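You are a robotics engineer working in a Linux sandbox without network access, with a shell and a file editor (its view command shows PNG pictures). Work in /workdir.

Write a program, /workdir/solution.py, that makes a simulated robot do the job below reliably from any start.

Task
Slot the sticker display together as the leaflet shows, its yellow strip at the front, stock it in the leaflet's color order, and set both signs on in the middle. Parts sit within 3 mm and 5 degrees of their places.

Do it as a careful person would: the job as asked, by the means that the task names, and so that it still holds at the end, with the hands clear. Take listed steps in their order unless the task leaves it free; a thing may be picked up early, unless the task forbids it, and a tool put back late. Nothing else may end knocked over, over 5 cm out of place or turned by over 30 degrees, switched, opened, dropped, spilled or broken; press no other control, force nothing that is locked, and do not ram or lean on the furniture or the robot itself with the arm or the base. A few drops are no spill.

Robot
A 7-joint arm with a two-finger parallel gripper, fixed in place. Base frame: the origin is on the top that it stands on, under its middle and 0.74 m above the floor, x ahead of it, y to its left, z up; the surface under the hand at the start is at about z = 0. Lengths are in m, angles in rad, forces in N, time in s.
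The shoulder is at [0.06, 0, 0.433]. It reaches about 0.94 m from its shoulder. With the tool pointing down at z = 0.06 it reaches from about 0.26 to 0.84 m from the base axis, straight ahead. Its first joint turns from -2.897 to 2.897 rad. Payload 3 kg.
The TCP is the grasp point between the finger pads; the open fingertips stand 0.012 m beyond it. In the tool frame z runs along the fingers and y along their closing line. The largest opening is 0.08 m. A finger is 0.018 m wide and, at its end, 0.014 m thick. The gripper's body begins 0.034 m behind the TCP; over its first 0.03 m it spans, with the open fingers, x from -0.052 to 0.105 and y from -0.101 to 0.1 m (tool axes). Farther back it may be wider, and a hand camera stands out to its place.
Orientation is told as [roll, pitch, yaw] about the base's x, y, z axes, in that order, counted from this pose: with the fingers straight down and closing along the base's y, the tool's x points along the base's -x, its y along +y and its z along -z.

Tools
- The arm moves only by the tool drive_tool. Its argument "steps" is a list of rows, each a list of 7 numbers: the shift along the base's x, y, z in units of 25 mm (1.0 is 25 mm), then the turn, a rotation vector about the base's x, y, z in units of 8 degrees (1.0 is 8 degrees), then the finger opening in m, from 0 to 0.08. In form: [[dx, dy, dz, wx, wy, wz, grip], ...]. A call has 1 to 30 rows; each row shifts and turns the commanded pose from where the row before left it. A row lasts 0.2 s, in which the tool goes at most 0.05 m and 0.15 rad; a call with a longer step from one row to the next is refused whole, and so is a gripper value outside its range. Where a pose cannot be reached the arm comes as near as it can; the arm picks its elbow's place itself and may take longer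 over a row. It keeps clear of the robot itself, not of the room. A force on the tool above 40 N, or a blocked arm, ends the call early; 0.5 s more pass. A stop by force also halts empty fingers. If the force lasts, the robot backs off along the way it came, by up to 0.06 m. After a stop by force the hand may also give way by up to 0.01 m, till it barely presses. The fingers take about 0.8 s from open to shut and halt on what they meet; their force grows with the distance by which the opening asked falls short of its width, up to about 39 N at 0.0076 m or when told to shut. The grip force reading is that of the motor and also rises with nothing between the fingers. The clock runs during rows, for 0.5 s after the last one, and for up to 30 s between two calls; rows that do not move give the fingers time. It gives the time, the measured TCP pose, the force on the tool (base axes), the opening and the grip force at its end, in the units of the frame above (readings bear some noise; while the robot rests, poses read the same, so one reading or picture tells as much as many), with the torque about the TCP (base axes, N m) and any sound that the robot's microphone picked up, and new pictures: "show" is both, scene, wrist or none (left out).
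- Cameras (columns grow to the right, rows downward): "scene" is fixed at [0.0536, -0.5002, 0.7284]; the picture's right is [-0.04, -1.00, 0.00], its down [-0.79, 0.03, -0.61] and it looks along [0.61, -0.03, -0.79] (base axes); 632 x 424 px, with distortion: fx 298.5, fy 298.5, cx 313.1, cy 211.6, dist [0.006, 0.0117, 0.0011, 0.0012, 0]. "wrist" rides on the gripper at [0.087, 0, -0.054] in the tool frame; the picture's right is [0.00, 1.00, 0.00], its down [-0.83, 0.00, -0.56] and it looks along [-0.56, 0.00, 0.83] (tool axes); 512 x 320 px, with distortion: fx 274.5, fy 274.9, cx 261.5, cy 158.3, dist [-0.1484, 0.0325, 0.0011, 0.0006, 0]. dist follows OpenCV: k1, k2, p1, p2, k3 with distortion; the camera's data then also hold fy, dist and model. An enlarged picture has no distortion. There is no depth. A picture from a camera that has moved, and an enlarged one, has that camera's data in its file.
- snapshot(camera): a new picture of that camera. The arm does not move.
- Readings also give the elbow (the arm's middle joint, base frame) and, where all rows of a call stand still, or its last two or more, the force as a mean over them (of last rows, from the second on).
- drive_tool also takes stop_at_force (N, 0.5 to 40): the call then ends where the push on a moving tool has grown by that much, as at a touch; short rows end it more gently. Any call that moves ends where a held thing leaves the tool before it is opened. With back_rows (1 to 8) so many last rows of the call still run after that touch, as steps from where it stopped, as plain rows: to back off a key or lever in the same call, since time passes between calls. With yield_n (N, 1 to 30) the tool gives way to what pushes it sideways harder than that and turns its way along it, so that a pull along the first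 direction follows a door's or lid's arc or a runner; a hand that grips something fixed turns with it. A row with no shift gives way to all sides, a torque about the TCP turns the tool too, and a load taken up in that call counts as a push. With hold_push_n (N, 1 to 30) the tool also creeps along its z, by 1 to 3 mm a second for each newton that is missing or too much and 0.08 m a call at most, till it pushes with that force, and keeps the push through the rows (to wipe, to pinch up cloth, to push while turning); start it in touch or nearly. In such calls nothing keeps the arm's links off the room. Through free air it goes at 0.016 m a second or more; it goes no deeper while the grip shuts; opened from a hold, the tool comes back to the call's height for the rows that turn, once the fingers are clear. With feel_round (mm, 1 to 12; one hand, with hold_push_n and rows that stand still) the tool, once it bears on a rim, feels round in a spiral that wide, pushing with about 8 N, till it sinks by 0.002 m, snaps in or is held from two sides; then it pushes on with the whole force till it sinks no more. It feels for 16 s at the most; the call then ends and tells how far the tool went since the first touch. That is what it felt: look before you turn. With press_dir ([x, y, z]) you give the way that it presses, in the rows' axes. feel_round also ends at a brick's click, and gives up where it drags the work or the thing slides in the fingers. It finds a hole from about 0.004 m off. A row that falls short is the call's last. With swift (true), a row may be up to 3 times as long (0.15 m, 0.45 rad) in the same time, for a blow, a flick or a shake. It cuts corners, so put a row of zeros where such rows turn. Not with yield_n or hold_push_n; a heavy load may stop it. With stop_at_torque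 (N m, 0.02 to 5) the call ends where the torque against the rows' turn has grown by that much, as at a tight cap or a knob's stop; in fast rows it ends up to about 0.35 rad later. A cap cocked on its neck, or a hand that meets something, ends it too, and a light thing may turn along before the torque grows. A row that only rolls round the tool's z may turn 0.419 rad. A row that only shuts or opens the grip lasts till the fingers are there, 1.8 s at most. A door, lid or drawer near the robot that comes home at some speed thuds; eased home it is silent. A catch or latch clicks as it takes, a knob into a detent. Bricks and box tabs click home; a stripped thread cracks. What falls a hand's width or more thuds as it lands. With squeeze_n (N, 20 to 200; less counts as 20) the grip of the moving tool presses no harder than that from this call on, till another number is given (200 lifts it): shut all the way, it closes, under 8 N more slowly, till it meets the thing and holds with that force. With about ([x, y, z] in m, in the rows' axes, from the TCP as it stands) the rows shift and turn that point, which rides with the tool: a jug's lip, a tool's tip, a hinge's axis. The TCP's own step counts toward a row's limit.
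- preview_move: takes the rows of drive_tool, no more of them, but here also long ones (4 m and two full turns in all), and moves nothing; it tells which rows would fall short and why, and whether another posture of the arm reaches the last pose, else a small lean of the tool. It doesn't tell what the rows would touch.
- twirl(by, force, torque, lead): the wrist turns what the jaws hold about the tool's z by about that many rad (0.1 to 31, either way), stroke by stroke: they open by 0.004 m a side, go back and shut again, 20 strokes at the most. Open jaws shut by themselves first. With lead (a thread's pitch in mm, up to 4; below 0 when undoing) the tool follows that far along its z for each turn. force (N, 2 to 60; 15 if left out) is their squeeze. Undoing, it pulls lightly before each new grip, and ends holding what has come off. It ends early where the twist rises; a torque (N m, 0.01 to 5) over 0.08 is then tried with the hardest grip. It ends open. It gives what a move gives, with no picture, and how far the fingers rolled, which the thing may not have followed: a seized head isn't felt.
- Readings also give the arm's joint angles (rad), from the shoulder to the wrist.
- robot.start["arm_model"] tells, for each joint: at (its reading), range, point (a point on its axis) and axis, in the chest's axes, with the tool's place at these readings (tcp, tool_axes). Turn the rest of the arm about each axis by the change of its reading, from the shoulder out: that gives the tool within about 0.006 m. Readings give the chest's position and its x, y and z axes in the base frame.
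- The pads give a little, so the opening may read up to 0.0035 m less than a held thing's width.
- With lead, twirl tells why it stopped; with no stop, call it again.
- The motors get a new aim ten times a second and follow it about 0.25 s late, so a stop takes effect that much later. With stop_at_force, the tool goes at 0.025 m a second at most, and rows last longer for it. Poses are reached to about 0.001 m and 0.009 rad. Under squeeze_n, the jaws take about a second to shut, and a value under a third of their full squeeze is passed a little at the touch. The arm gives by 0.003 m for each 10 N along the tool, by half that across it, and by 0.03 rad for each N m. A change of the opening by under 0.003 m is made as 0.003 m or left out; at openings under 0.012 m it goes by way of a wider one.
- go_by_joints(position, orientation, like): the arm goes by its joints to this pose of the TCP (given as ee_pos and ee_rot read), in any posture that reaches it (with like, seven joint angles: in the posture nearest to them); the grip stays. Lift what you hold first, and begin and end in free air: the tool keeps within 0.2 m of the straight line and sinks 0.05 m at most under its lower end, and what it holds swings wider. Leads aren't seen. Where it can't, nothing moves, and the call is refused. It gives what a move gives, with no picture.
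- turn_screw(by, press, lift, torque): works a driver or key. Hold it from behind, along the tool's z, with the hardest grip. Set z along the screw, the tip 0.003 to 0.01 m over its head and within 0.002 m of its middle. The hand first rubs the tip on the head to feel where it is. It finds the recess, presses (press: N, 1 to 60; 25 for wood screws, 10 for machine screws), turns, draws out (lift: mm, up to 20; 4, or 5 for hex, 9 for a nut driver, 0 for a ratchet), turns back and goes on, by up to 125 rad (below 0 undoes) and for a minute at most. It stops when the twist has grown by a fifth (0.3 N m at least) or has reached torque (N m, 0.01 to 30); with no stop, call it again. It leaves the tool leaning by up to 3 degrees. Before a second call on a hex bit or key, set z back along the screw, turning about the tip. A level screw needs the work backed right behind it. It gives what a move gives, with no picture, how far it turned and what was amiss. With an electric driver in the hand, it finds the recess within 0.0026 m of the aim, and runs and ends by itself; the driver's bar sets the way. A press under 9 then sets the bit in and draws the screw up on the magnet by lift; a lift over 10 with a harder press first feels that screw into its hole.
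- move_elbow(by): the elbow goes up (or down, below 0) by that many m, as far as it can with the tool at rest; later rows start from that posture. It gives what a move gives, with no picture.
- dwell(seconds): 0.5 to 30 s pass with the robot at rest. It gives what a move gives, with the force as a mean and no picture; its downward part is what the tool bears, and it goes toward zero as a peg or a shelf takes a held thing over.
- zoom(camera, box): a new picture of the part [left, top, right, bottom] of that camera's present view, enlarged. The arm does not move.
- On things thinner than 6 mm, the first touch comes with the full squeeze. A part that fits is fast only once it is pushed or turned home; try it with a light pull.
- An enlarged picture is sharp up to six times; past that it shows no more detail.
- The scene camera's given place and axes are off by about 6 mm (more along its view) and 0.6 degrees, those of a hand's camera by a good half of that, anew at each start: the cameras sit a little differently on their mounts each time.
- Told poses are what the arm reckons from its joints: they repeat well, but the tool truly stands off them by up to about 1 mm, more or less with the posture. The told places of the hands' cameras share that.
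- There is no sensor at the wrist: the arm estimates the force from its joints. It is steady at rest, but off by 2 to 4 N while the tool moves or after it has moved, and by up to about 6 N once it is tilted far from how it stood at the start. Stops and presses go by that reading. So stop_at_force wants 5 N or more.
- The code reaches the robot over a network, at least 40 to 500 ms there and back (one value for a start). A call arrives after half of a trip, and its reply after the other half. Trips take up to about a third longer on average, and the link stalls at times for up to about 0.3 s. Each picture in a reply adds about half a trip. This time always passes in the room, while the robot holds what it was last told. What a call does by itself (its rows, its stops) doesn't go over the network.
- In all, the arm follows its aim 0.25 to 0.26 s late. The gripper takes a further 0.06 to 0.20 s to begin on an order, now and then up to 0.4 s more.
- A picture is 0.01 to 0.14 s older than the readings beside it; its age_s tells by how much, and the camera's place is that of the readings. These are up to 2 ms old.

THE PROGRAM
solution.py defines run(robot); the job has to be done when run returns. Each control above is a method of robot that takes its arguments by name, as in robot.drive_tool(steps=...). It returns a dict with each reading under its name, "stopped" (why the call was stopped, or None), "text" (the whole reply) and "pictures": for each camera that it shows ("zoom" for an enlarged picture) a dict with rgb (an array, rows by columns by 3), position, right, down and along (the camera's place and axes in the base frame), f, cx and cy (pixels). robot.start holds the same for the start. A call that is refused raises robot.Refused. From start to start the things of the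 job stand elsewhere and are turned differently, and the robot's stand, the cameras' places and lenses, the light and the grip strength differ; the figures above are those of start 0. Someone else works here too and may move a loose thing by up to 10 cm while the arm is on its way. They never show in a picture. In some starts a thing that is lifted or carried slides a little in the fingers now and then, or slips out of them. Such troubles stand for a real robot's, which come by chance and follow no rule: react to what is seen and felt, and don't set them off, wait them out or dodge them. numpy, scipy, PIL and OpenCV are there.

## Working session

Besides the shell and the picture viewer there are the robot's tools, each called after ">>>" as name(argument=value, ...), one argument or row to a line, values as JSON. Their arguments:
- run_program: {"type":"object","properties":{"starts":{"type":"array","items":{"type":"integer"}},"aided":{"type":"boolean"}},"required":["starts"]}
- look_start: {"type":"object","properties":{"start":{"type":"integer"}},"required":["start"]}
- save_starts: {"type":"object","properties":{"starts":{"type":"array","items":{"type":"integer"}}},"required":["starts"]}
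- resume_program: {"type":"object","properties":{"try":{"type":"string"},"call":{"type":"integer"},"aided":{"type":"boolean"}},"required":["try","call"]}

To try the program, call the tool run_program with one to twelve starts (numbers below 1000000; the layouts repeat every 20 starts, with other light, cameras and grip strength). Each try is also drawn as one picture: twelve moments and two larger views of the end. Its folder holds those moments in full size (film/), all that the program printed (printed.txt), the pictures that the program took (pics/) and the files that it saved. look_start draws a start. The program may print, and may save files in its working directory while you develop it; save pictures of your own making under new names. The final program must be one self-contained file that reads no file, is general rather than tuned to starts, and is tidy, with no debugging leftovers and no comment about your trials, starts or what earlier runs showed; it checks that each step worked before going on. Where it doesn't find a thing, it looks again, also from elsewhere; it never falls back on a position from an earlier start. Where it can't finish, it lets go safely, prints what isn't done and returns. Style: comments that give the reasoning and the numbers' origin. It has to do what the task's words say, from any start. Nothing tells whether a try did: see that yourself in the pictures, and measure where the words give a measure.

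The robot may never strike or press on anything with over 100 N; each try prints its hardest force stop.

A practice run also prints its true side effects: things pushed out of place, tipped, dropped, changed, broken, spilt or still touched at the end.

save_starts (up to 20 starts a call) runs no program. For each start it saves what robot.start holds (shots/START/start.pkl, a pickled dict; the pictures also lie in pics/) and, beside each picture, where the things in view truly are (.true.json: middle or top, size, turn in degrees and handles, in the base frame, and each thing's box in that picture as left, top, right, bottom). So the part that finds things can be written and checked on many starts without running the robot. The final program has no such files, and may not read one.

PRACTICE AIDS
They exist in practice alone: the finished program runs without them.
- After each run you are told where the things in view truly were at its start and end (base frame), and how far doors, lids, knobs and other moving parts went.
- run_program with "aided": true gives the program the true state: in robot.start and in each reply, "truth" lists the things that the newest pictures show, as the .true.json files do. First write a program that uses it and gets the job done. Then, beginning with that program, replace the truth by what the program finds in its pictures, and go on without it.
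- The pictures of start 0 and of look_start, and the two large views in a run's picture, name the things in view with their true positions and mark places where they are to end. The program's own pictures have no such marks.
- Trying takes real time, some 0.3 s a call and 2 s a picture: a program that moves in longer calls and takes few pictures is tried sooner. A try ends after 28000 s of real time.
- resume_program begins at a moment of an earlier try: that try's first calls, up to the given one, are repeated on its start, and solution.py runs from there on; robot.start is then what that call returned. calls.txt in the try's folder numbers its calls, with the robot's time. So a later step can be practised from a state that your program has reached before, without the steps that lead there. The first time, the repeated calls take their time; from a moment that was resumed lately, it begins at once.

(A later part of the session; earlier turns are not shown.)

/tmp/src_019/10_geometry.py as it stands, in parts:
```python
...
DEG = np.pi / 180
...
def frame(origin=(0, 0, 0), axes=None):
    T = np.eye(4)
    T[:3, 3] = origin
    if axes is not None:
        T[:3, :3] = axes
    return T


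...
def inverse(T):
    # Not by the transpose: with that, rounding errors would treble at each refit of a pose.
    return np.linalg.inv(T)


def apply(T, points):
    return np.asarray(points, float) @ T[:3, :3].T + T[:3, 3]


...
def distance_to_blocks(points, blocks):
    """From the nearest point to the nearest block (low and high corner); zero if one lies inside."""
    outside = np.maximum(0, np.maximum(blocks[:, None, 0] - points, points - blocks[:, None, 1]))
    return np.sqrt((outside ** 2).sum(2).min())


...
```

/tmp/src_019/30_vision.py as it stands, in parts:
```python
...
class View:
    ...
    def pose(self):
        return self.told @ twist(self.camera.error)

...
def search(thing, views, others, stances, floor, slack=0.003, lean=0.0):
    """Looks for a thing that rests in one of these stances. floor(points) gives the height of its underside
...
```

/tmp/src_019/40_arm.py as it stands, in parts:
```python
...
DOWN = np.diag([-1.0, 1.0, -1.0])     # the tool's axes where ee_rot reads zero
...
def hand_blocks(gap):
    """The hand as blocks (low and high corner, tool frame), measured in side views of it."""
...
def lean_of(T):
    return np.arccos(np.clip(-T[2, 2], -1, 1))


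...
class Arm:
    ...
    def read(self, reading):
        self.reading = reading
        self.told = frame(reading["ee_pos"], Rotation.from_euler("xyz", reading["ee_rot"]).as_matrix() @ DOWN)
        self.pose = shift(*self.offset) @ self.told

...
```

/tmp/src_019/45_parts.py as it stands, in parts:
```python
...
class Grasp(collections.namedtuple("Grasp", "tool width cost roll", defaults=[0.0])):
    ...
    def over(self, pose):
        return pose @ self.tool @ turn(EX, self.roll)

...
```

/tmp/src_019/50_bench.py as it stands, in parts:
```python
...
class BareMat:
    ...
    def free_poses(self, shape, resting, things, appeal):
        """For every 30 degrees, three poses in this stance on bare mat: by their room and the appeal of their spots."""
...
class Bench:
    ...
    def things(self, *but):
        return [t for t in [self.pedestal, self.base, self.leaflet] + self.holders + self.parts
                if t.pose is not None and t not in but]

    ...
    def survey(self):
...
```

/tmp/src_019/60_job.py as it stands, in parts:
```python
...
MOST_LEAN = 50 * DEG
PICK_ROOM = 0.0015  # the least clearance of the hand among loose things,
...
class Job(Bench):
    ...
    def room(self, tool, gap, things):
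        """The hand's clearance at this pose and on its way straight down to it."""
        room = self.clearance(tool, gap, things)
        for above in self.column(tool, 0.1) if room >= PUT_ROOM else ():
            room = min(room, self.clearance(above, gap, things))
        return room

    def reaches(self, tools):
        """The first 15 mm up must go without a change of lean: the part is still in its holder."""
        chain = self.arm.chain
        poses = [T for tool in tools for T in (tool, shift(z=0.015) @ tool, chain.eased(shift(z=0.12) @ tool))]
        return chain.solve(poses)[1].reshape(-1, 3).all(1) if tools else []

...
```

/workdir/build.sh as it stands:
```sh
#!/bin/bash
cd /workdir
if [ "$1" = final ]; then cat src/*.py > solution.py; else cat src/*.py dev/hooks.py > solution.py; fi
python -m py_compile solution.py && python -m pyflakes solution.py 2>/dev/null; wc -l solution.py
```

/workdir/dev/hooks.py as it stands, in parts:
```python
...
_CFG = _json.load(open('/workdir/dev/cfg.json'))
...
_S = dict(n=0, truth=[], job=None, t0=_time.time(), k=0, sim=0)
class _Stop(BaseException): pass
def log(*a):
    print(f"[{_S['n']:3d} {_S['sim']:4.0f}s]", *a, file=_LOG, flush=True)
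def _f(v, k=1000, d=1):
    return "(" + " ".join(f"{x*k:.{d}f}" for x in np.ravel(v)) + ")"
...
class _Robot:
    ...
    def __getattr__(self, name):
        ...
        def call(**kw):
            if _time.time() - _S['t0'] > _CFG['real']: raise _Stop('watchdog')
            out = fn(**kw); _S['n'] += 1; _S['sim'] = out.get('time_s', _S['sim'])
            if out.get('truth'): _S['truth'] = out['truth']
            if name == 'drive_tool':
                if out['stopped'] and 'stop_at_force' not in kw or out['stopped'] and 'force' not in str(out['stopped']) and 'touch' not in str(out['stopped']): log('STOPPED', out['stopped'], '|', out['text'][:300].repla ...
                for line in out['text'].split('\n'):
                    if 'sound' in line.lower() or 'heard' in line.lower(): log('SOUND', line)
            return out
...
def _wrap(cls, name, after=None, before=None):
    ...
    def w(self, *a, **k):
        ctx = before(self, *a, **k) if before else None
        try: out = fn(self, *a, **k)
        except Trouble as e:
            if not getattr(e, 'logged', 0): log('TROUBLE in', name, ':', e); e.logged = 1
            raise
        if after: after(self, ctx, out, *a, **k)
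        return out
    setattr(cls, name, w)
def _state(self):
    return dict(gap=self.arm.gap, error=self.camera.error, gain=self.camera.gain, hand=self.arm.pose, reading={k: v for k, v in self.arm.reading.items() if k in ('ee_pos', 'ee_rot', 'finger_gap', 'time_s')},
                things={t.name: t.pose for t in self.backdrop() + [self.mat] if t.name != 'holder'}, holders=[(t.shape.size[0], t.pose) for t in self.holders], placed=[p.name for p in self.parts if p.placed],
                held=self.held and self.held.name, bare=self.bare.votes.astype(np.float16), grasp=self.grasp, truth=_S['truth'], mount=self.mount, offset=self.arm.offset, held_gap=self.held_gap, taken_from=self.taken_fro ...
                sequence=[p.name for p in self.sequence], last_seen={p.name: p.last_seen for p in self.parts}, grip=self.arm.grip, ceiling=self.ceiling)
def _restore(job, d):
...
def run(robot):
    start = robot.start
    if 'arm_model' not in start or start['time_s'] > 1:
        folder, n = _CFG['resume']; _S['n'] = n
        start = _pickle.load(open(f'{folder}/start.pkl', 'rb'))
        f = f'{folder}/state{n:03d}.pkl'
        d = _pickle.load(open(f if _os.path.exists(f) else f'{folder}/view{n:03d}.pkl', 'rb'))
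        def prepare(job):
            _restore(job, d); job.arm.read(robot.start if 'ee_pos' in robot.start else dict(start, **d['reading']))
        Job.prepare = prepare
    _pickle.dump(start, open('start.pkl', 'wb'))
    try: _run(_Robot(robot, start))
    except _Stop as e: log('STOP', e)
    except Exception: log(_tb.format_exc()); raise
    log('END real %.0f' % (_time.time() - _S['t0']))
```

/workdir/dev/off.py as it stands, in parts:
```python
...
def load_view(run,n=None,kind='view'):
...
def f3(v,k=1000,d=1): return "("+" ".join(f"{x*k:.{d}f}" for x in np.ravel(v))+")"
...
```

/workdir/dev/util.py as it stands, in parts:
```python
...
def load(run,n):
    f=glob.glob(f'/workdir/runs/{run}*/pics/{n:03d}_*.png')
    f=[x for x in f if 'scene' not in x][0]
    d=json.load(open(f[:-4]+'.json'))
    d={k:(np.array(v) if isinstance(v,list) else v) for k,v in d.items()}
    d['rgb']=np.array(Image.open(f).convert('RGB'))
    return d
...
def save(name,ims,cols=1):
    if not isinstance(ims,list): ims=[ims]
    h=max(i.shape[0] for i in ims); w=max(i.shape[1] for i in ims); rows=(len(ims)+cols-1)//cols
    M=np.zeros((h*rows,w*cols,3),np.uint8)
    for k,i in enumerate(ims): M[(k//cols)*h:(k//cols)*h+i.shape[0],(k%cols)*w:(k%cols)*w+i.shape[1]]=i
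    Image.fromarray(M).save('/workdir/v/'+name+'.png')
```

```bash
cd /workdir && python - <<'EOF'
p='dev/hooks.py'; s=open(p).read()
old=s[s.index("    if 'arm_model' not in start or start['time_s'] > 1:"):s.index("        start = _pickle.load(open(f'{folder}/start.pkl', 'rb'))")]
new='''    if 'arm_model' not in start or start['time_s'] > 1:
        def _when(folder, n): return float([l for l in open(f'{folder}/calls.txt') if l.split()[0] == str(n)][0].split()[1])
        folder, n = min(_CFG['resume'], key=lambda r: abs(_when(*r) - start['time_s'])); _S['n'] = n; _S['n0'] = n
        log('RESUMED', folder, n, start.get('time_s'), start.get('joint angles'))
'''
s=s.replace(old,new)
s=s.replace("""            out = fn(**kw); _S['n'] += 1;""","""            if _S['n'] - _S.get('n0', 0) >= _CFG.get('calls', 1e9): raise _Stop('calls')
            out = fn(**kw); _S['n'] += 1;""")
s=s.replace("""            if name == 'drive_tool':
""","""            if name == 'drive_tool':
                _S['text'] = out['text']
""")
s=s.replace("""            if not getattr(e, 'logged', 0): log('TROUBLE in', name, ':', e); e.logged = 1
""","""            if not getattr(e, 'logged', 0):
                log('TROUBLE in', name, ':', e); e.logged = 1
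                if 'short' in str(e): log('   goal', _f(a[0][-1][:3, 3]) if name == 'move' else '', 'text', _S['text'].replace('\\n', ' ')[:900])
""")
s=s.replace("('ee_pos', 'ee_rot', 'finger_gap', 'time_s')","('ee_pos', 'ee_rot', 'finger_gap', 'time_s', 'joint angles')")
s=s.replace("if not _os.path.exists(f)","if not _os.path.exists(f)")
s=s.replace("""            _restore(job, d); job.arm.read(""","""            _S['started'] = 1; _restore(job, d); job.arm.read(""")
open(p,'w').write(s)
EOF
python -c "
import pickle; d=pickle.load(open('/workdir/runs/019_start73/start.pkl','rb')); print([k for k in d]); print(d['text'][:1500])"; sed -n 1,3p runs/019_start73/calls.txt
echo '{"real": 5400, "scene": 0, "calls": 8, "resume": [["/workdir/runs/019_start73",213],["/workdir/runs/019_start75",113]]}' > dev/cfg.json; ./build.sh
```

```text
['stopped', 'text', 'time_s', 'ee_pos', 'ee_rot', 'contact_force', 'torque', 'finger_gap', 'grasp_force', 'joint angles', 'elbow', 'chest position', 'chest axes', 'truth', 'pictures', 'arm_model']
time_s: 0.0
ee_pos: [0.4629, 0.2398, 0.2992]
ee_rot: [0.0, 0.0, 0.0]
contact_force: [0.0, 0.0, 0.0]
torque: [0.0, 0.0, 0.0]
finger_gap: 0.0799
grasp_force: 0.1
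joint angles: [0.517, -0.026, 0.019, 2.482, 0.0, 0.686, 0.536]
elbow: [0.123, 0.038, 0.751]
chest position: [-0.0, 0.0001, 0.4329]
chest axes: [[1.0, 0.0, 0.0], [0.0, 1.0, 0.0], [0.0, 0.0, 1.0]]
1 1.0 s zoom
2 4.8 s drive_tool
3 5.1 s zoom
1997 solution.py
```

>>> resume_program(
  try="019_start73",
  call=213,
)

```text
start 73: the program ran to its end; ended at 405 s after 8 calls; force stops 0; side effects: none; picture: runs/020_start73/film.png
truly, at the start (base frame, m): low step middle [0.304, -0.233, 0.021], turned 45.0 degrees; high step middle [0.262, -0.191, 0.033], turned 45.0 degrees; stepped side middle [0.38, -0.112, 0.06], turned 45.0 degrees; stepped side middle [0.426, -0.066, 0.06], turned 45.0 degrees; slotted rail middle [0.463, -0.393, 0.02], turned 45.0 degrees; slotted rail middle [0.424, -0.354, 0.02], turned 45.0 degrees; slotted rail middle [0.385, -0.315, 0.02], turned 45.0 degrees; back panel middle [0.346, -0.276, 0.032], turned 45.0 degrees; red sticker box middle [0.606, -0.265, 0.041], turned 131.0 degrees; orange sticker box middle [0.813, 0.001, 0.041], turned 82.0 degrees; yellow sticker box middle [0.667, -0.046, 0.041], turned 61.0 degrees; green sticker box middle [0.708, 0.158, 0.041], turned 23.0 degrees; teal sticker box middle [0.612, 0.18, 0.041], turned -48.0 degrees; blue sticker box middle [0.627, 0.052, 0.041], turned -145.0 degrees; purple sticker box middle [0.819, 0.202, 0.009], turned -51.0 degrees; pink sticker box middle [0.728, -0.165, 0.041], turned 107.0 degrees
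truly, at the end (base frame, m): low step middle [0.557, -0.133, 0.039], turned 44.0 degrees; high step middle [0.54, -0.115, 0.051], turned 44.0 degrees; stepped side middle [0.608, -0.079, 0.07], turned 44.0 degrees; stepped side middle [0.501, -0.183, 0.07], turned 44.0 degrees; slotted rail middle [0.563, -0.14, 0.062], turned 44.0 degrees; slotted rail middle [0.58, -0.158, 0.038], turned 44.0 degrees; slotted rail middle [0.546, -0.123, 0.086], turned 44.0 degrees; back panel middle [0.529, -0.105, 0.098], turned 44.0 degrees; red sticker box middle [0.606, -0.265, 0.041], turned 131.0 degrees; orange sticker box middle [0.813, 0.001, 0.041], turned 82.0 degrees; yellow sticker box middle [0.667, -0.046, 0.041], turned 61.0 degrees; green sticker box middle [0.708, 0.158, 0.041], turned 23.0 degrees; blue sticker box middle [0.627, 0.052, 0.041], turned -145.0 degrees; purple sticker box middle [0.819, 0.202, 0.009], turned -51.0 degrees; pink sticker box middle [0.728, -0.165, 0.041], turned 107.0 degrees; brown sticker box middle [0.89, 0.045, 0.041], turned -177.0 degrees
```

```bash
cd /workdir; ls runs | tail -2; cat runs/020*/log.txt | cut -c1-1200
```

```text
019_start77
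020_start73
[213    0s] RESUMED /workdir/runs/019_start73 213 388.1 [1.667, -0.731, -2.019, 2.389, -1.107, 0.728, -0.265]
[213    0s] SMALL SIGN real 1382 cpu 2
[216  397s] TROUBLE in move : the arm fell 27 mm and 0 degrees short (None)
[216  397s]    goal (540.4 25.8 62.8) text time_s: 397.2 ee_pos: [0.5412, 0.0256, 0.0897] ee_rot: [-0.005, 0.007, -1.578] contact_force: [-0.5, 0.5, 1.5] torque: [-0.02, -0.06, -0.02] finger_gap: 0.0444 grasp_force: 0.1 joint angles: [2.806, -0.597, -2.857, 2.347, -0.609, 0.267, 2.073] elbow: [0.297, -0.0579, 0.6501] out of reach, approached as far as the arm can: row 5 (row 5: joint 3, 7 at its end (1 is at the shoulder); short by 0.01 m and 0.017 rad) joints allow a turn about the tool's z of: [0.0, -6.109] chest position: [-0.0, 0.0001, 0.4329] chest axes: [[1.0, 0.0, 0.0], [0.0, 1.0, 0.0], [0.0, 0.0, 1.0]]
[216  397s]   RECOVER None
[218  400s] SMALL SIGN real 1404 cpu 4
[221  405s] TROUBLE in move : the arm fell 19 mm and 1 degrees short (None)
[221  405s]    goal (540.5 25.7 62.7) text time_s: 404.7 ee_pos: [0.5412, 0.0256, 0.0817] ee_rot: [-0.017, 0.009, -1.578] contact_force: [-1.2, 0.2, 1.3] torque: [-0.14, -0.08, -0.1] finger_gap: 0.0456 grasp_force: 0.2 joint angles: [2.808, -0.621, -2.859, 2.33, -0.611, 0.274, 2.072] elbow: [0.3021, -0.0601, 0.6441] out of reach, approached as far as the arm can: row 6 (row 6: joint 3, 7 at its end (1 is at the shoulder); short by 0.019 m and 0.017 rad) joints allow a turn about the tool's z of: [0.0, -6.109] chest position: [-0.0, 0.0001, 0.4329] chest axes: [[1.0, 0.0, 0.0], [0.0, 1.0, 0.0], [0.0, 0.0, 1.0]]
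[221  405s]   RECOVER None
[221  405s] STOP calls
[221  405s] END real 1412
```

```bash
cd /workdir
grep -H "blocked" runs/01[5-9]*/log.txt | grep STOPPED | sed 's/; the commanded pose is now the measured one//' | cut -c1-330; cat > /tmp/a.py <<'EOF'
exec(open('/workdir/dev/off.py').read().split("if __name__")[0])
import re
for f in sorted(glob.glob('/workdir/runs/01[89]*/log.txt')):
  for l in open(f):
    if 'STOPPED' in l and 'blocked' in l:
        n=int(l[1:4]); run=f.split('/')[-2]
        k=max(int(x[-7:-4]) for x in glob.glob(f'/workdir/runs/{run}/view*.pkl') if int(x[-7:-4])<n)
        job,v=load_view(run,k)
        g=lambda key: eval(re.search(key+r': (\[.*?\]|\S+)',l).group(1))
        T=frame(g('ee_pos'),Rotation.from_euler('xyz',g('ee_rot')).as_matrix()@DOWN); gap=g('finger_gap')
        out=[]
        for t in job.things():
            for i,b in enumerate(hand_blocks(gap)):
                out.append((round(1000*distance_to_blocks(apply(inverse(T)@t.pose,t.shape.skin),b[None])),t.name,i))
        print(run,n,'lean %.0f'%(lean_of(T)/DEG),'x up %.2f'%T[2,0],[o for o in sorted(out) if o[2]>7][:4])
EOF
python /tmp/a.py
```

```text
runs/018_start45/log.txt:[ 53  120s] STOPPED stopped in row 4: the arm was blocked | time_s: 120.0 ee_pos: [0.2418, -0.0696, 0.0591] ee_rot: [0.002, 0.351, 0.782] contact_force: [-0.9, 1.2, 2.0] torque: [-0.04, -0.08, 0.21] finger_gap: 0.0365 grasp_force: 0.0 joint angles: [0.291, 0.614, -0.103, 2.978, 0.712, -0.199, -1.265] elb
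runs/018_start54/log.txt:[ 43  104s] STOPPED stopped in row 4: the arm was blocked | time_s: 103.6 ee_pos: [0.2033, -0.0705, 0.0596] ee_rot: [0.004, 0.526, 0.0] contact_force: [2.1, -0.8, 1.3] torque: [0.1, 0.43, -0.13] finger_gap: 0.0333 grasp_force: 0.1 joint angles: [0.305, 0.564, -0.29, 2.927, 0.696, 0.26, -0.709] elbow: [0.
runs/018_start54/log.txt:[ 49  113s] STOPPED stopped in row 5: the arm was blocked | time_s: 113.4 ee_pos: [0.2041, -0.0699, 0.0574] ee_rot: [0.004, 0.525, -0.002] contact_force: [0.8, -0.4, 0.8] torque: [-0.03, 0.22, 0.06] finger_gap: 0.0353 grasp_force: 0.1 joint angles: [0.298, 0.572, -0.283, 2.92, 0.703, 0.258, -0.71] elbow:
runs/019_start67/log.txt:[ 45  103s] STOPPED stopped in row 6: the arm was blocked | time_s: 103.4 ee_pos: [0.2405, -0.0711, 0.0575] ee_rot: [0.002, 0.351, 0.789] contact_force: [-0.3, -1.9, -0.4] torque: [0.3, -0.17, 0.0] finger_gap: 0.0404 grasp_force: 0.1 joint angles: [0.248, 0.63, -0.051, 2.962, 0.812, -0.223, -1.361] elbow
runs/019_start71/log.txt:[258  426s] STOPPED stopped in row 6: the arm was blocked | time_s: 426.0 ee_pos: [0.5708, -0.2932, 0.0315] ee_rot: [0.0, 0.794, -3.067] contact_force: [0.8, 2.5, 2.5] torque: [-0.13, -0.11, -0.19] finger_gap: 0.0518 grasp_force: 0.1 joint angles: [-1.15, 1.178, 0.358, 2.004, -0.813, -0.532, -3.475] elbo
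runs/019_start71/log.txt:[265  439s] STOPPED stopped in row 6: the arm was blocked (hand on something outside) | time_s: 439.0 ee_pos: [0.5716, -0.2927, 0.0309] ee_rot: [0.003, 0.787, -3.063] contact_force: [1.1, 1.1, 4.5] torque: [-0.07, 0.28, -0.17] finger_gap: 0.0538 grasp_force: 0.1 joint angles: [-1.136, 1.175, 0.346, 2.0, 
018_start45 53 lean 20 x up 0.34 [(8, 'leaflet', 9), (13, 'pedestal', 8), (26, 'high step', 8), (26, 'leaflet', 8)]
018_start54 43 lean 30 x up 0.50 [(7, 'leaflet', 9), (9, 'pedestal', 11), (20, 'high step', 8), (23, 'high step', 10)]
018_start54 49 lean 30 x up 0.50 [(5, 'leaflet', 9), (10, 'pedestal', 11), (17, 'high step', 8), (21, 'high step', 10)]
019_start67 45 lean 20 x up 0.34 [(12, 'pedestal', 8), (16, 'leaflet', 9), (24, 'high step', 8), (24, 'pedestal', 9)]
019_start71 258 lean 45 x up 0.71 [(8, 'rear rail', 8), (13, 'rear rail', 9), (14, 'holder', 10), (14, 'holder', 10)]
019_start71 265 lean 45 x up 0.71 [(7, 'rear rail', 8), (11, 'rear rail', 9), (13, 'holder', 10), (14, 'holder', 10)]
```

```bash
cd /workdir && awk '/\[41[0-9] /{f=1} f' runs/019_start67/log.txt | cut -c1-165 | grep -v "RECOVER\|BOX real" | head -48; python dev/off.py 019_start67 1 2 422 444 2>&1 | tail -1; ls runs/019_start67/view4[2-9]* | tr '\n' ' ' | sed 's/runs.019_start67.view//g;s/.pkl//g'
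```

```text
[412  668s]   last look 1.86 (-0.8 -0.3 -0.2)(-0.1 0.0 0.0)  TRUE-est (-1 -1 1) tilt 0/0 yaw 0
[416  672s]   held merit 1.73 (0.3 0.0 0.1)(0.1 0.0 -0.0) gap 16.3  TRUE-est (-0 -1 1) tilt 0/0 yaw 1
[417  672s]   took green box (0 0 63) w 17 open 35 gap 16.3 lean 0 roll 0 price 0.61 r 0.75  TRUE-est (-1 -0 1) tilt 0/0 yaw 0
[418  675s] STOPPED stopped in row 6: the held thing left the tool; the commanded pose is now the measured one | time_s: 674.9 ee_pos: [0.6955, 0.1918, 0.2383] ee_ro
[418  675s] SOUND heard: thud
[418  675s]   LOST green box
[418  675s] TROUBLE in move : it slipped out of the fingers
[422  682s]   seek green box True (750.4 249.0 19.0)  TRUE-est (-0 0 -1) tilt 90/90 yaw 1
[422  682s] TROUBLE in plan : there is no way to grip the green box
[424  691s] TROUBLE in plan : there is no way to grip the green box
[426  699s] TROUBLE in plan : there is no way to grip the green box
[428  707s] TROUBLE in plan : there is no way to grip the green box
[434  721s]   last look 1.78 (0.7 0.2 -0.7)(-0.0 0.0 0.0) 
[438  725s]   held merit 1.61 (0.7 0.0 0.0)(-0.1 -0.3 0.0) gap 16.3 
[439  725s]   took brown box (0 0 60) w 17 open 35 gap 16.3 lean 0 roll 0 price 0.40 r 0.73 
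[440  727s] STOPPED stopped in row 4: the held thing left the tool; the commanded pose is now the measured one | time_s: 727.0 ee_pos: [0.718, -0.0305, 0.1968] ee_ro
[440  727s] SOUND heard: thud
[440  727s]   LOST brown box
[440  727s] TROUBLE in move : it slipped out of the fingers
[444  732s]   seek brown box False False 
[446  739s]   seek brown box False False 
[449  752s]   seek brown box False False 
[460  781s]   seek brown box False False 
[470  802s]   seek brown box True (412.7 223.9 24.5) 
[474  820s] STOPPED stopped in row 25: the force on the tool passed its limit at 40 N (the readings are from after the stop); the commanded pose is now the measured 
[475  820s]   faced brown box turned 6 
[475  820s] TROUBLE in plan : there is no way to grip the brown box
[477  823s] TROUBLE in plan : there is no way to grip the brown box
[479  827s] TROUBLE in plan : there is no way to grip the brown box
[481  830s] TROUBLE in plan : there is no way to grip the brown box
[487  842s]   last look 1.74 (-0.2 -0.6 -0.4)(-0.0 -0.0 0.4)  TRUE-est (-1 1 1) tilt 0/0 yaw -0
[491  846s]   held merit 1.55 (0.7 0.0 0.4)(0.1 -0.4 -0.0) gap 45.4  TRUE-est (-1 1 0) tilt 0/0 yaw -0
[492  846s]   took pink box (0 0 60) w 46 open 64 gap 45.4 lean 0 roll 0 price 0.42 r 0.77  TRUE-est (-0 0 1) tilt 0/0 yaw 0
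[494  852s]   held merit 1.68 (-0.5 -0.0 0.3)(0.0 -0.3 -0.0) gap 45.4  TRUE-est (-0 1 0) tilt 0/0 yaw -0
[495  852s]   display True share 0.67 (-0.4 0.5 -1.5)(-0.0 -0.0 -0.1)
[496  858s]   lower h=-0.2 off (0.6 0.4) F (1 -1 -0) 
[499  860s]   display True share 0.73 (0.0 -0.3 -0.9)(-0.0 -0.0 0.1)
[499  860s]   inspect pink box ok 1 merit 1.62 0.7 mm 0.2 deg (0.3 0.6 -0.0)  TRUE-est (-1 1 1) tilt 0/0 yaw 0
[503  866s]   last look 1.88 (-0.3 0.1 0.1)(0.1 0.1 0.1)  TRUE-est (-1 1 1) tilt 0/0 yaw -0
[507  871s]   held merit 1.56 (-0.2 -0.0 0.1)(0.2 0.0 -0.1) gap 16.5  TRUE-est (-1 0 1) tilt 1/0 yaw 0
[508  871s]   took purple box (-18 0 60) w 17 open 28 gap 16.5 lean 0 roll 0 price 0.57 r 0.68  TRUE-est (-1 1 1) tilt 0/0 yaw -0
[510  875s]   held merit 1.64 (0.4 0.0 0.0)(0.1 -0.0 -0.0) gap 16.5  TRUE-est (-1 1 1) tilt 1/0 yaw 0
[511  875s]   display True share 0.78 (0.4 0.2 1.0)(-0.0 -0.0 -0.3)
[512  880s]   lower h=16.9 off (-0.4 -0.2) F (0 -2 1) 
[513  881s]   lower h=16.7 off (-0.0 1.0) F (-1 -2 1) 
[514  882s]   lower h=16.9 off (-0.3 -0.8) F (-1 -1 1) 
[515  884s]   lower h=16.8 off (1.0 -0.2) F (0 -0 1) 
[516  885s]   lower h=16.8 off (-0.6 -0.0) F (0 -2 1) 
422 432 434 438 444 446 449 452 454 456 458 460 462 464 466 468 470 472 475 485 487 491 494 499 
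```

```bash
cd /workdir && cat > /tmp/a.py <<'EOF'
exec(open('/workdir/dev/off.py').read().split("if __name__")[0])
job,_=load_view('019_start67',424,'state'); g=job.by['green box']; B=inverse(job.base.pose)
print('green',f3(apply(B,g.middle),d=0),g.pose[2,:3].round(2))
for t in job.things(g)+[job.mat]: print('  ',t.name,f3(apply(B,t.middle),d=0),end=';')
print()
ev=job.things(g)
gr=[x for x in g.grasps if lean_of(x.over(g.pose))<MOST_LEAN]; ok=job.reaches([x.over(g.pose) for x in gr]); print(len(gr),sum(ok))
for x,o in zip(gr,ok):
    r=job.room(x.over(g.pose),x.entry_gap,ev)
    if o and r>PICK_ROOM: print(f3(x.tool[:3,3],d=0),x.tool[:3,2].round(1),'w',round(x.width*1000),'room %.0f'%(r*1000),end=' | ')
up=job.bare.free_poses(g.shape,g.stances[0],ev,lambda s:0*s[:,0]); print('\nupright goals',len(up))
ims=[]
for n in (422,444):
    j,v=load_view('019_start67',n); ims.append(np.ascontiguousarray(cv2.resize(v.rgb.astype(np.uint8),(512,320))[::-1,::-1]))
for n in (346,351):
    j,v=load_view('019_start64',n); ims.append(np.ascontiguousarray(cv2.resize(v.rgb.astype(np.uint8),(512,320))[::-1,::-1]))
save('a',ims,2)
EOF
python /tmp/a.py 2>&1 | cut -c1-1500; ls runs/019_start64/view3[1-5]* | tr '\n' ' ' | sed 's/runs.019_start64.view//g;s/.pkl//g'
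```

```text
green (306 33 -10) [0. 1. 0.]
   pedestal (-393 439 123);   base (0 0 -9);   leaflet (0 281 103);   holder (-250 44 -14);   holder (-45 137 -14);   holder (-110 137 -14);   holder (-249 -120 -14);   holder (-250 -66 -14);   holder (-250 -11 -14);   low step (-0 -3 12);   high step (-0 22 24);   left side (-74 -0 43);   right side (75 1 43);   front rail (0 -37 11);   middle rail (-0 -13 35);   rear rail (0 12 59);   back panel (0 37 71);   small sign (-2 -36 28);   red box (-48 -23 32);   brown box (91 -158 12);   orange box (-1 -25 32);   yellow box (47 -25 31);   teal box (-2 0 55);   blue box (48 -1 55);   purple box (199 103 12);   pink box (157 -138 12);   header sign (240 142 25);   mat (0 20 -20);
68 44
(0 10 32) [ 0. -1.  0.] w 46 room 3 | (0 10 32) [ 0. -1.  0.] w 46 room 3 | (0 10 60) [ 0. -1.  0.] w 46 room 5 | (0 10 60) [ 0. -1.  0.] w 46 room 5 | (-18 10 32) [-0. -1.  0.] w 64 room 6 | (-18 10 32) [-0. -1.  0.] w 64 room 6 | (-18 10 32) [ 0.3 -1.   0. ] w 64 room 5 | (-18 10 32) [ 0.3 -1.   0. ] w 64 room 5 | (0 10 32) [-0.3 -1.   0. ] w 64 room 5 | (0 10 32) [ 0. -1.  0.] w 64 room 2 | (0 10 32) [ 0. -1.  0.] w 64 room 6 | (0 10 32) [ 0.3 -1.   0. ] w 64 room 5 | (0 10 32) [ 0.3 -1.   0. ] w 64 room 5 | (18 10 32) [ 0. -1.  0.] w 64 room 5 | 
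upright goals 36
313 319 321 324 327 329 331 333 335 337 339 341 343 346 348 351 357 359 
```

```bash
cd /workdir && grep -h "STOPPED.*force on the tool passed" runs/019_start67/log.txt runs/019_start71/log.txt | cut -c1-480; awk '/\[37[0-9] /{f=1} f' runs/019_start71/log.txt | cut -c1-150 | grep -v "RECOVER\|BOX real\|inspect.*ok\|last look 1.[6-9]\|held merit 1.[5-9]\|display True" | head -60
```

```text
[474  820s] STOPPED stopped in row 25: the force on the tool passed its limit at 40 N (the readings are from after the stop); the commanded pose is now the measured one | time_s: 819.5 ee_pos: [0.3619, 0.2252, 0.2302] ee_rot: [0.042, -0.138, 0.016] contact_force: [0.8, -0.6, 0.6] torque: [0.2, 0.17, 0.04] finger_gap: 0.012 grasp_force: 0.0 joint angles: [-0.316, -0.173, 1.086, 2.873, 0.393, 0.237, 0.377] elbow: [0.0672, 0.0748, 0.7509] joints allow a turn about the t
[372  610s]   took teal box (0 0 63) w 17 open 35 gap 16.4 lean 0 roll 0 price 0.59 r 0.77  TRUE-est (-1 1 1) tilt 0/0 yaw 0
[373  613s] STOPPED stopped in row 13: the held thing left the tool; the commanded pose is now the measured one | time_s: 613.3 ee_pos: [0.6392, -0.13
[373  613s]   LOST teal box
[373  613s] TROUBLE in move : it slipped out of the fingers
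[377  619s]   seek teal box False False 
[379  625s]   seek teal box False False 
[382  638s]   seek teal box True (708.4 -165.5 17.9)  TRUE-est (-4 3 12) tilt 115/90 yaw 7
[391  659s]   took purple box (0 0 60) w 46 open 64 gap 45.2 lean 0 roll 0 price 0.00 r 0.42  TRUE-est (-0 1 0) tilt 0/0 yaw 0
[395  664s]   lower h=-1.0 off (0.9 0.5) F (-0 -0 -0) 
[397  668s]   parked at (-273 117 -19) up [0. 0. 1.]
[406  684s]   took purple box (0 0 60) w 46 open 64 gap 45.4 lean 0 roll 0 price 0.00 r 0.42  TRUE-est (-0 1 0) tilt 0/0 yaw 0
[410  690s]   lower h=-1.5 off (0.6 -0.5) F (-0 2 6) 
[412  693s]   parked at (-273 117 -19) up [0. 0. 1.]
[421  711s]   took purple box (0 0 60) w 46 open 64 gap 44.9 lean 0 roll 0 price 0.00 r 0.43  TRUE-est (-0 1 0) tilt 0/0 yaw -0
[425  716s]   lower h=-1.5 off (-0.1 -0.3) F (-0 0 0) 
[427  720s]   parked at (-273 117 -19) up [0. 0. 1.]
[436  737s]   took purple box (0 0 60) w 46 open 64 gap 45.2 lean 1 roll 0 price 0.00 r 0.42  TRUE-est (-0 1 0) tilt 0/0 yaw 0
[440  743s]   lower h=-1.0 off (0.5 -0.0) F (0 0 0) 
[442  746s]   parked at (-273 117 -19) up [0. 0. 1.]
[448  764s]   last look 0.38 (0.0 -0.0 0.0)(-0.0 -0.0 -0.0)  TRUE-est (-3 2 12) tilt 115/90 yaw 7
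[448  764s]   LOST teal box
[448  764s] TROUBLE in take : it is not where it was seen
[453  775s]   seek teal box False False 
[455  782s]   seek teal box False False 
[458  794s]   seek teal box True (706.7 -165.6 18.0)  TRUE-est (-2 1 12) tilt 115/90 yaw 2
[458  794s] TROUBLE in plan : there is no way to grip the teal box
[460  802s] TROUBLE in plan : there is no way to grip the teal box
[462  807s] TROUBLE in plan : there is no way to grip the teal box
[474  827s]   lower h=0.4 off (-0.4 0.4) F (1 1 0) 
[476  830s]   parked at (222 -119 -19) up [-0. -0.  1.]
[476  830s] TROUBLE in take : it slid in the fingers
[487  840s]   took green box (0 0 63) w 46 open 58 gap 44.9 lean 15 roll 0 price 1.16 r 0.87  TRUE-est (-0 2 1) tilt 0/0 yaw -0
[491  849s]   lower h=-0.7 off (-0.0 -0.7) F (1 1 1) 
[503  862s]   took brown box (0 0 60) w 46 open 63 gap 44.9 lean 0 roll 0 price 0.42 r 0.66 
[507  870s]   lower h=-0.9 off (0.5 -0.1) F (1 0 1) 
[512  877s]   faced pink box turned 0  TRUE-est (-2 2 1) tilt 0/0 yaw -0
[521  889s]   took pink box (0 0 60) w 17 open 34 gap 16.8 lean 0 roll 0 price 0.38 r 0.71  TRUE-est (-1 2 1) tilt 0/0 yaw -0
[525  899s]   lower h=-0.7 off (0.6 0.4) F (0 -0 0) 
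[537  912s]   took purple box (0 0 60) w 17 open 35 gap 16.4 lean 0 roll 0 price 0.40 r 0.42  TRUE-est (-1 1 1) tilt 0/0 yaw -0
[538  914s] STOPPED stopped in row 7: the held thing left the tool; the commanded pose is now the measured one | time_s: 914.2 ee_pos: [0.4579, -0.196
[538  914s] SOUND heard: thud
[538  914s]   LOST purple box
[538  914s] TROUBLE in move : it slipped out of the fingers
[542  921s]   seek purple box True (400.7 -218.9 41.6)  TRUE-est (-1 0 -1) tilt 0/0 yaw -0
[545  931s]   faced purple box turned 0  TRUE-est (-0 1 -0) tilt 0/0 yaw -0
[554  943s]   took purple box (0 0 60) w 17 open 35 gap 16.4 lean 0 roll 0 price 0.36 r 0.46  TRUE-est (-0 1 -0) tilt 0/0 yaw -1
[558  951s]   lower h=-1.1 off (0.1 0.2) F (1 0 1) 
[561  954s] HEADER SIGN real 4637 cpu 160
[568  964s]   took header sign (0 0 76) w 3 open 24 gap 2.5 lean 0 roll 0 price 0.03 r 0.83 
[572  972s]   lower h=-0.6 off (0.2 -0.6) F (0 -1 1) 
[575  974s] REVIEW
[583  992s]   last look 0.58 (0.0 0.0 0.0)(0.0 0.0 0.0)  TRUE-est (-2 1 12) tilt 114/90 yaw 2
[583  992s]   LOST teal box
[583  992s] TROUBLE in take : it is not where it was seen
[588 1003s]   seek teal box False False 
[590 1010s]   seek teal box False False 
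[593 1023s]   seek teal box True (707.0 -165.6 17.5)  TRUE-est (-2 1 12) tilt 114/90 yaw 2
[598 1044s]   last look 0.62 (-0.0 0.0 0.0)(-0.0 -0.0 -0.0)  TRUE-est (-2 1 12) tilt 114/90 yaw 2
[598 1044s]   LOST teal box
[598 1044s] TROUBLE in take : it is not where it was seen
```

View /workdir/v/a.png

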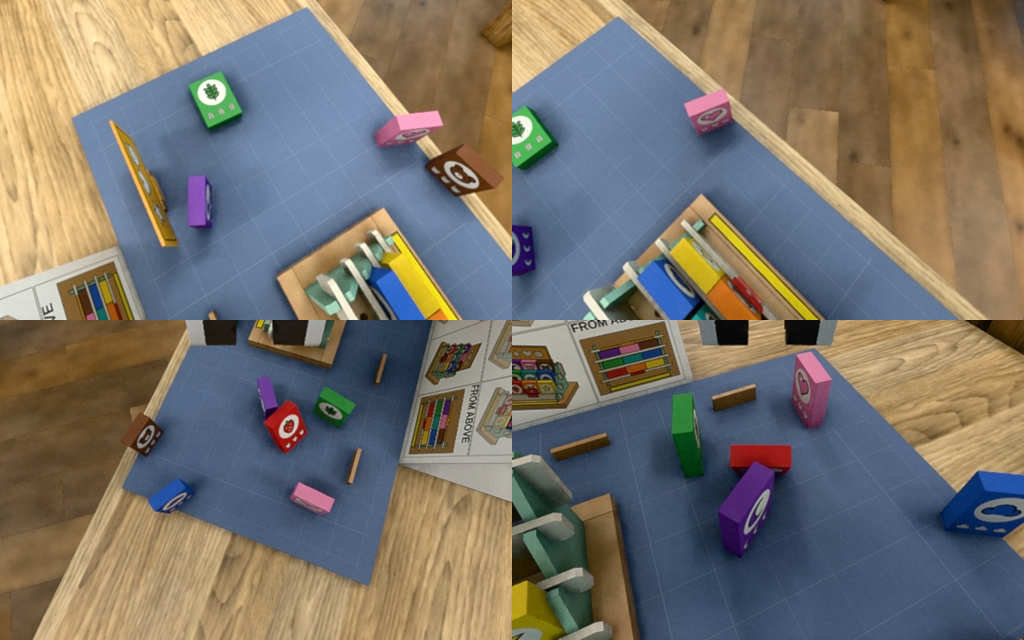

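```bash
cd /workdir
sed -n 1,8p runs/019_start68/log.txt | cut -c1-140; awk '/LEFT SIDE/{f=1} /RIGHT SIDE/{exit} f' runs/019_start73/log.txt | cut -c1-130 | grep -v RECOVER | head -52; tail -5 runs/019_start71/log.txt | cut -c1-200
```

```text
[ 25   70s] LOW STEP real 231 cpu 15
[ 27   75s]   strayed? middle rail
[ 27   75s]   seek middle rail False False  TRUE-est (0 -1 0) tilt 0/0 yaw 0
[ 29   78s]   last look 1.58 (21.4 29.5 -0.1)(0.5 -0.4 0.5)  TRUE-est (-16 -1 0) tilt 0/1 yaw 1
[ 29   78s] TROUBLE in take : it is not where it was seen
[ 29   78s]   RECOVER None
[ 31   82s] LOW STEP real 266 cpu 16
[ 33   88s]   track low step True merit 1.84 (14.8 -0.4 -1.7)(0.1 0.1 0.2)  TRUE-est (-1 -1 2) tilt 0/1 yaw 0
[ 58  124s] LEFT SIDE real 451 cpu 19
[ 62  132s]   last look 1.41 (0.5 -0.1 0.3)(0.0 -0.1 -0.2)  TRUE-est (0 0 0) tilt 0/0 yaw 0
[ 65  137s]   took left side (22 0 76) w 6 open 18 gap 6.0 lean 0 roll 0 price 0.08 r 0.41  TRUE-est (0 1 0) tilt 0/0 yaw 0
[ 67  140s]   held merit 1.62 (2.6 -0.3 1.9)(-0.2 -2.9 0.3) gap 6.0  TRUE-est (0 1 -0) tilt 0/3 yaw -0
[ 69  145s]   lower h=12.0 off (-3.1 -0.9) F (-1 -0 1) 
[ 70  147s]   lower h=5.7 off (0.2 1.2) F (-2 2 2) 
[ 71  149s]   lower h=6.3 off (-0.6 -0.5) F (-2 -1 1) 
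[ 72  150s]   lower h=5.7 off (0.4 -0.4) F (0 1 0) 
[ 73  152s]   lower h=4.7 off (-0.2 0.6) F (-0 1 0) 
[ 74  154s]   lower h=5.0 off (0.1 -1.2) F (-1 2 -0) 
[ 75  156s]   lower h=4.9 off (-0.7 0.8) F (-2 2 0) 
[ 76  157s]   lower h=4.8 off (1.1 -0.1) F (-1 -0 0) 
[ 77  159s]   lower h=4.7 off (-0.1 -0.5) F (-1 0 -0) 
[ 78  161s]   lower h=4.8 off (-0.0 0.3) F (-0 0 1) 
[ 80  163s]   held merit 1.64 (-1.7 0.1 4.1)(0.3 3.0 0.3) gap 6.0  TRUE-est (0 -1 -5) tilt 5/3 yaw -0
[ 82  168s]   lower h=15.5 off (-3.5 -0.9) F (-1 1 1) 
[ 83  170s]   lower h=12.3 off (0.3 -0.1) F (-1 -1 1) 
[ 84  172s]   lower h=12.7 off (-0.6 0.2) F (-1 2 -1) 
[ 85  173s]   lower h=11.9 off (0.8 0.3) F (-0 1 0) 
[ 86  175s]   lower h=11.1 off (0.1 -0.6) F (-0 1 -1) 
[ 87  177s]   lower h=10.6 off (0.2 0.3) F (-1 2 0) 
[ 88  179s]   lower h=10.3 off (-1.1 0.2) F (-1 1 0) 
[ 89  180s]   lower h=9.9 off (0.9 0.3) F (0 1 1) 
[ 90  182s]   lower h=8.8 off (-0.2 -0.7) F (0 -0 1) 
[ 91  184s]   lower h=9.1 off (-0.2 0.4) F (-0 1 -0) 
[ 93  186s]   held merit 1.53 (2.9 -0.1 -1.9)(-0.1 1.3 0.1) gap 6.0  TRUE-est (-1 1 -3) tilt 5/1 yaw -1
[ 94  186s]   display True share 0.92 (-0.2 -0.2 0.3)(0.0 -0.0 -0.3)
[ 95  191s]   lower h=14.3 off (-3.8 0.0) F (0 0 5) 
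[ 96  193s]   lower h=7.1 off (0.4 1.3) F (-0 2 1) 
[ 97  195s]   lower h=7.6 off (-0.3 -0.5) F (1 2 -0) 
[ 98  197s]   lower h=6.7 off (0.3 -0.7) F (0 2 2) 
[ 99  198s]   lower h=6.7 off (-0.2 0.8) F (0 1 0) 
[100  200s]   lower h=6.8 off (-0.4 -0.5) F (-1 2 2) 
[101  202s]   lower h=6.5 off (-0.3 0.1) F (-0 1 3) 
[102  203s]   lower h=6.4 off (0.8 0.4) F (-1 1 2) 
[103  205s]   lower h=6.4 off (-0.2 0.1) F (-1 0 1) 
[104  207s]   lower h=6.6 off (-0.5 -0.3) F (0 1 1) 
[104  207s] TROUBLE in insert : the left side does not go in
[107  215s]   lower h=6.3 off (0.2 -0.6) F (-2 -0 1) 
[109  219s]   parked at (141 149 -18) up [0. 0. 1.]
[109  219s] LEFT SIDE real 1197 cpu 20
[113  222s]   last look 1.40 (-6.6 0.0 1.1)(0.0 0.7 -0.7)  TRUE-est (1 1 -1) tilt 0/1 yaw -0
[113  222s] TROUBLE in take : it is not where it was seen
[115  226s] LEFT SIDE real 1216 cpu 21
[119  229s]   last look 1.40 (1.0 0.4 0.1)(0.0 -0.0 -0.2)  TRUE-est (1 0 -1) tilt 0/1 yaw -0
[122  234s]   took left side (22 0 76) w 6 open 24 gap 6.0 lean 0 roll 0 price 0.07 r 0.54  TRUE-est (0 1 -1) tilt 0/1 yaw -0
[124  238s]   held merit 1.57 (0.1 0.1 -0.2)(0.1 -0.1 0.0) gap 6.0  TRUE-est (-0 -0 -2) tilt 1/0 yaw 0
[125  238s]   display True share 0.93 (-0.4 0.7 -0.1)(-0.0 -0.0 -0.6)
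[126  243s]   lower h=8.0 off (0.2 0.5) F (-0 2 1) 
[127  244s]   lower h=8.7 off (0.3 -0.7) F (-1 0 2) 
[128  246s]   lower h=8.4 off (-0.5 0.0) F (-1 3 1) 
[129  248s]   lower h=8.4 off (-0.1 0.5) F (-1 2 1) 
[633 1159s]   seek teal box False False 
[635 1166s]   seek teal box False False 
[638 1179s]   seek teal box True (707.0 -165.7 17.5)  TRUE-est (-2 1 12) tilt 114/90 yaw 2
[640 1195s] STOP watchdog
[640 1195s] END real 5413
```

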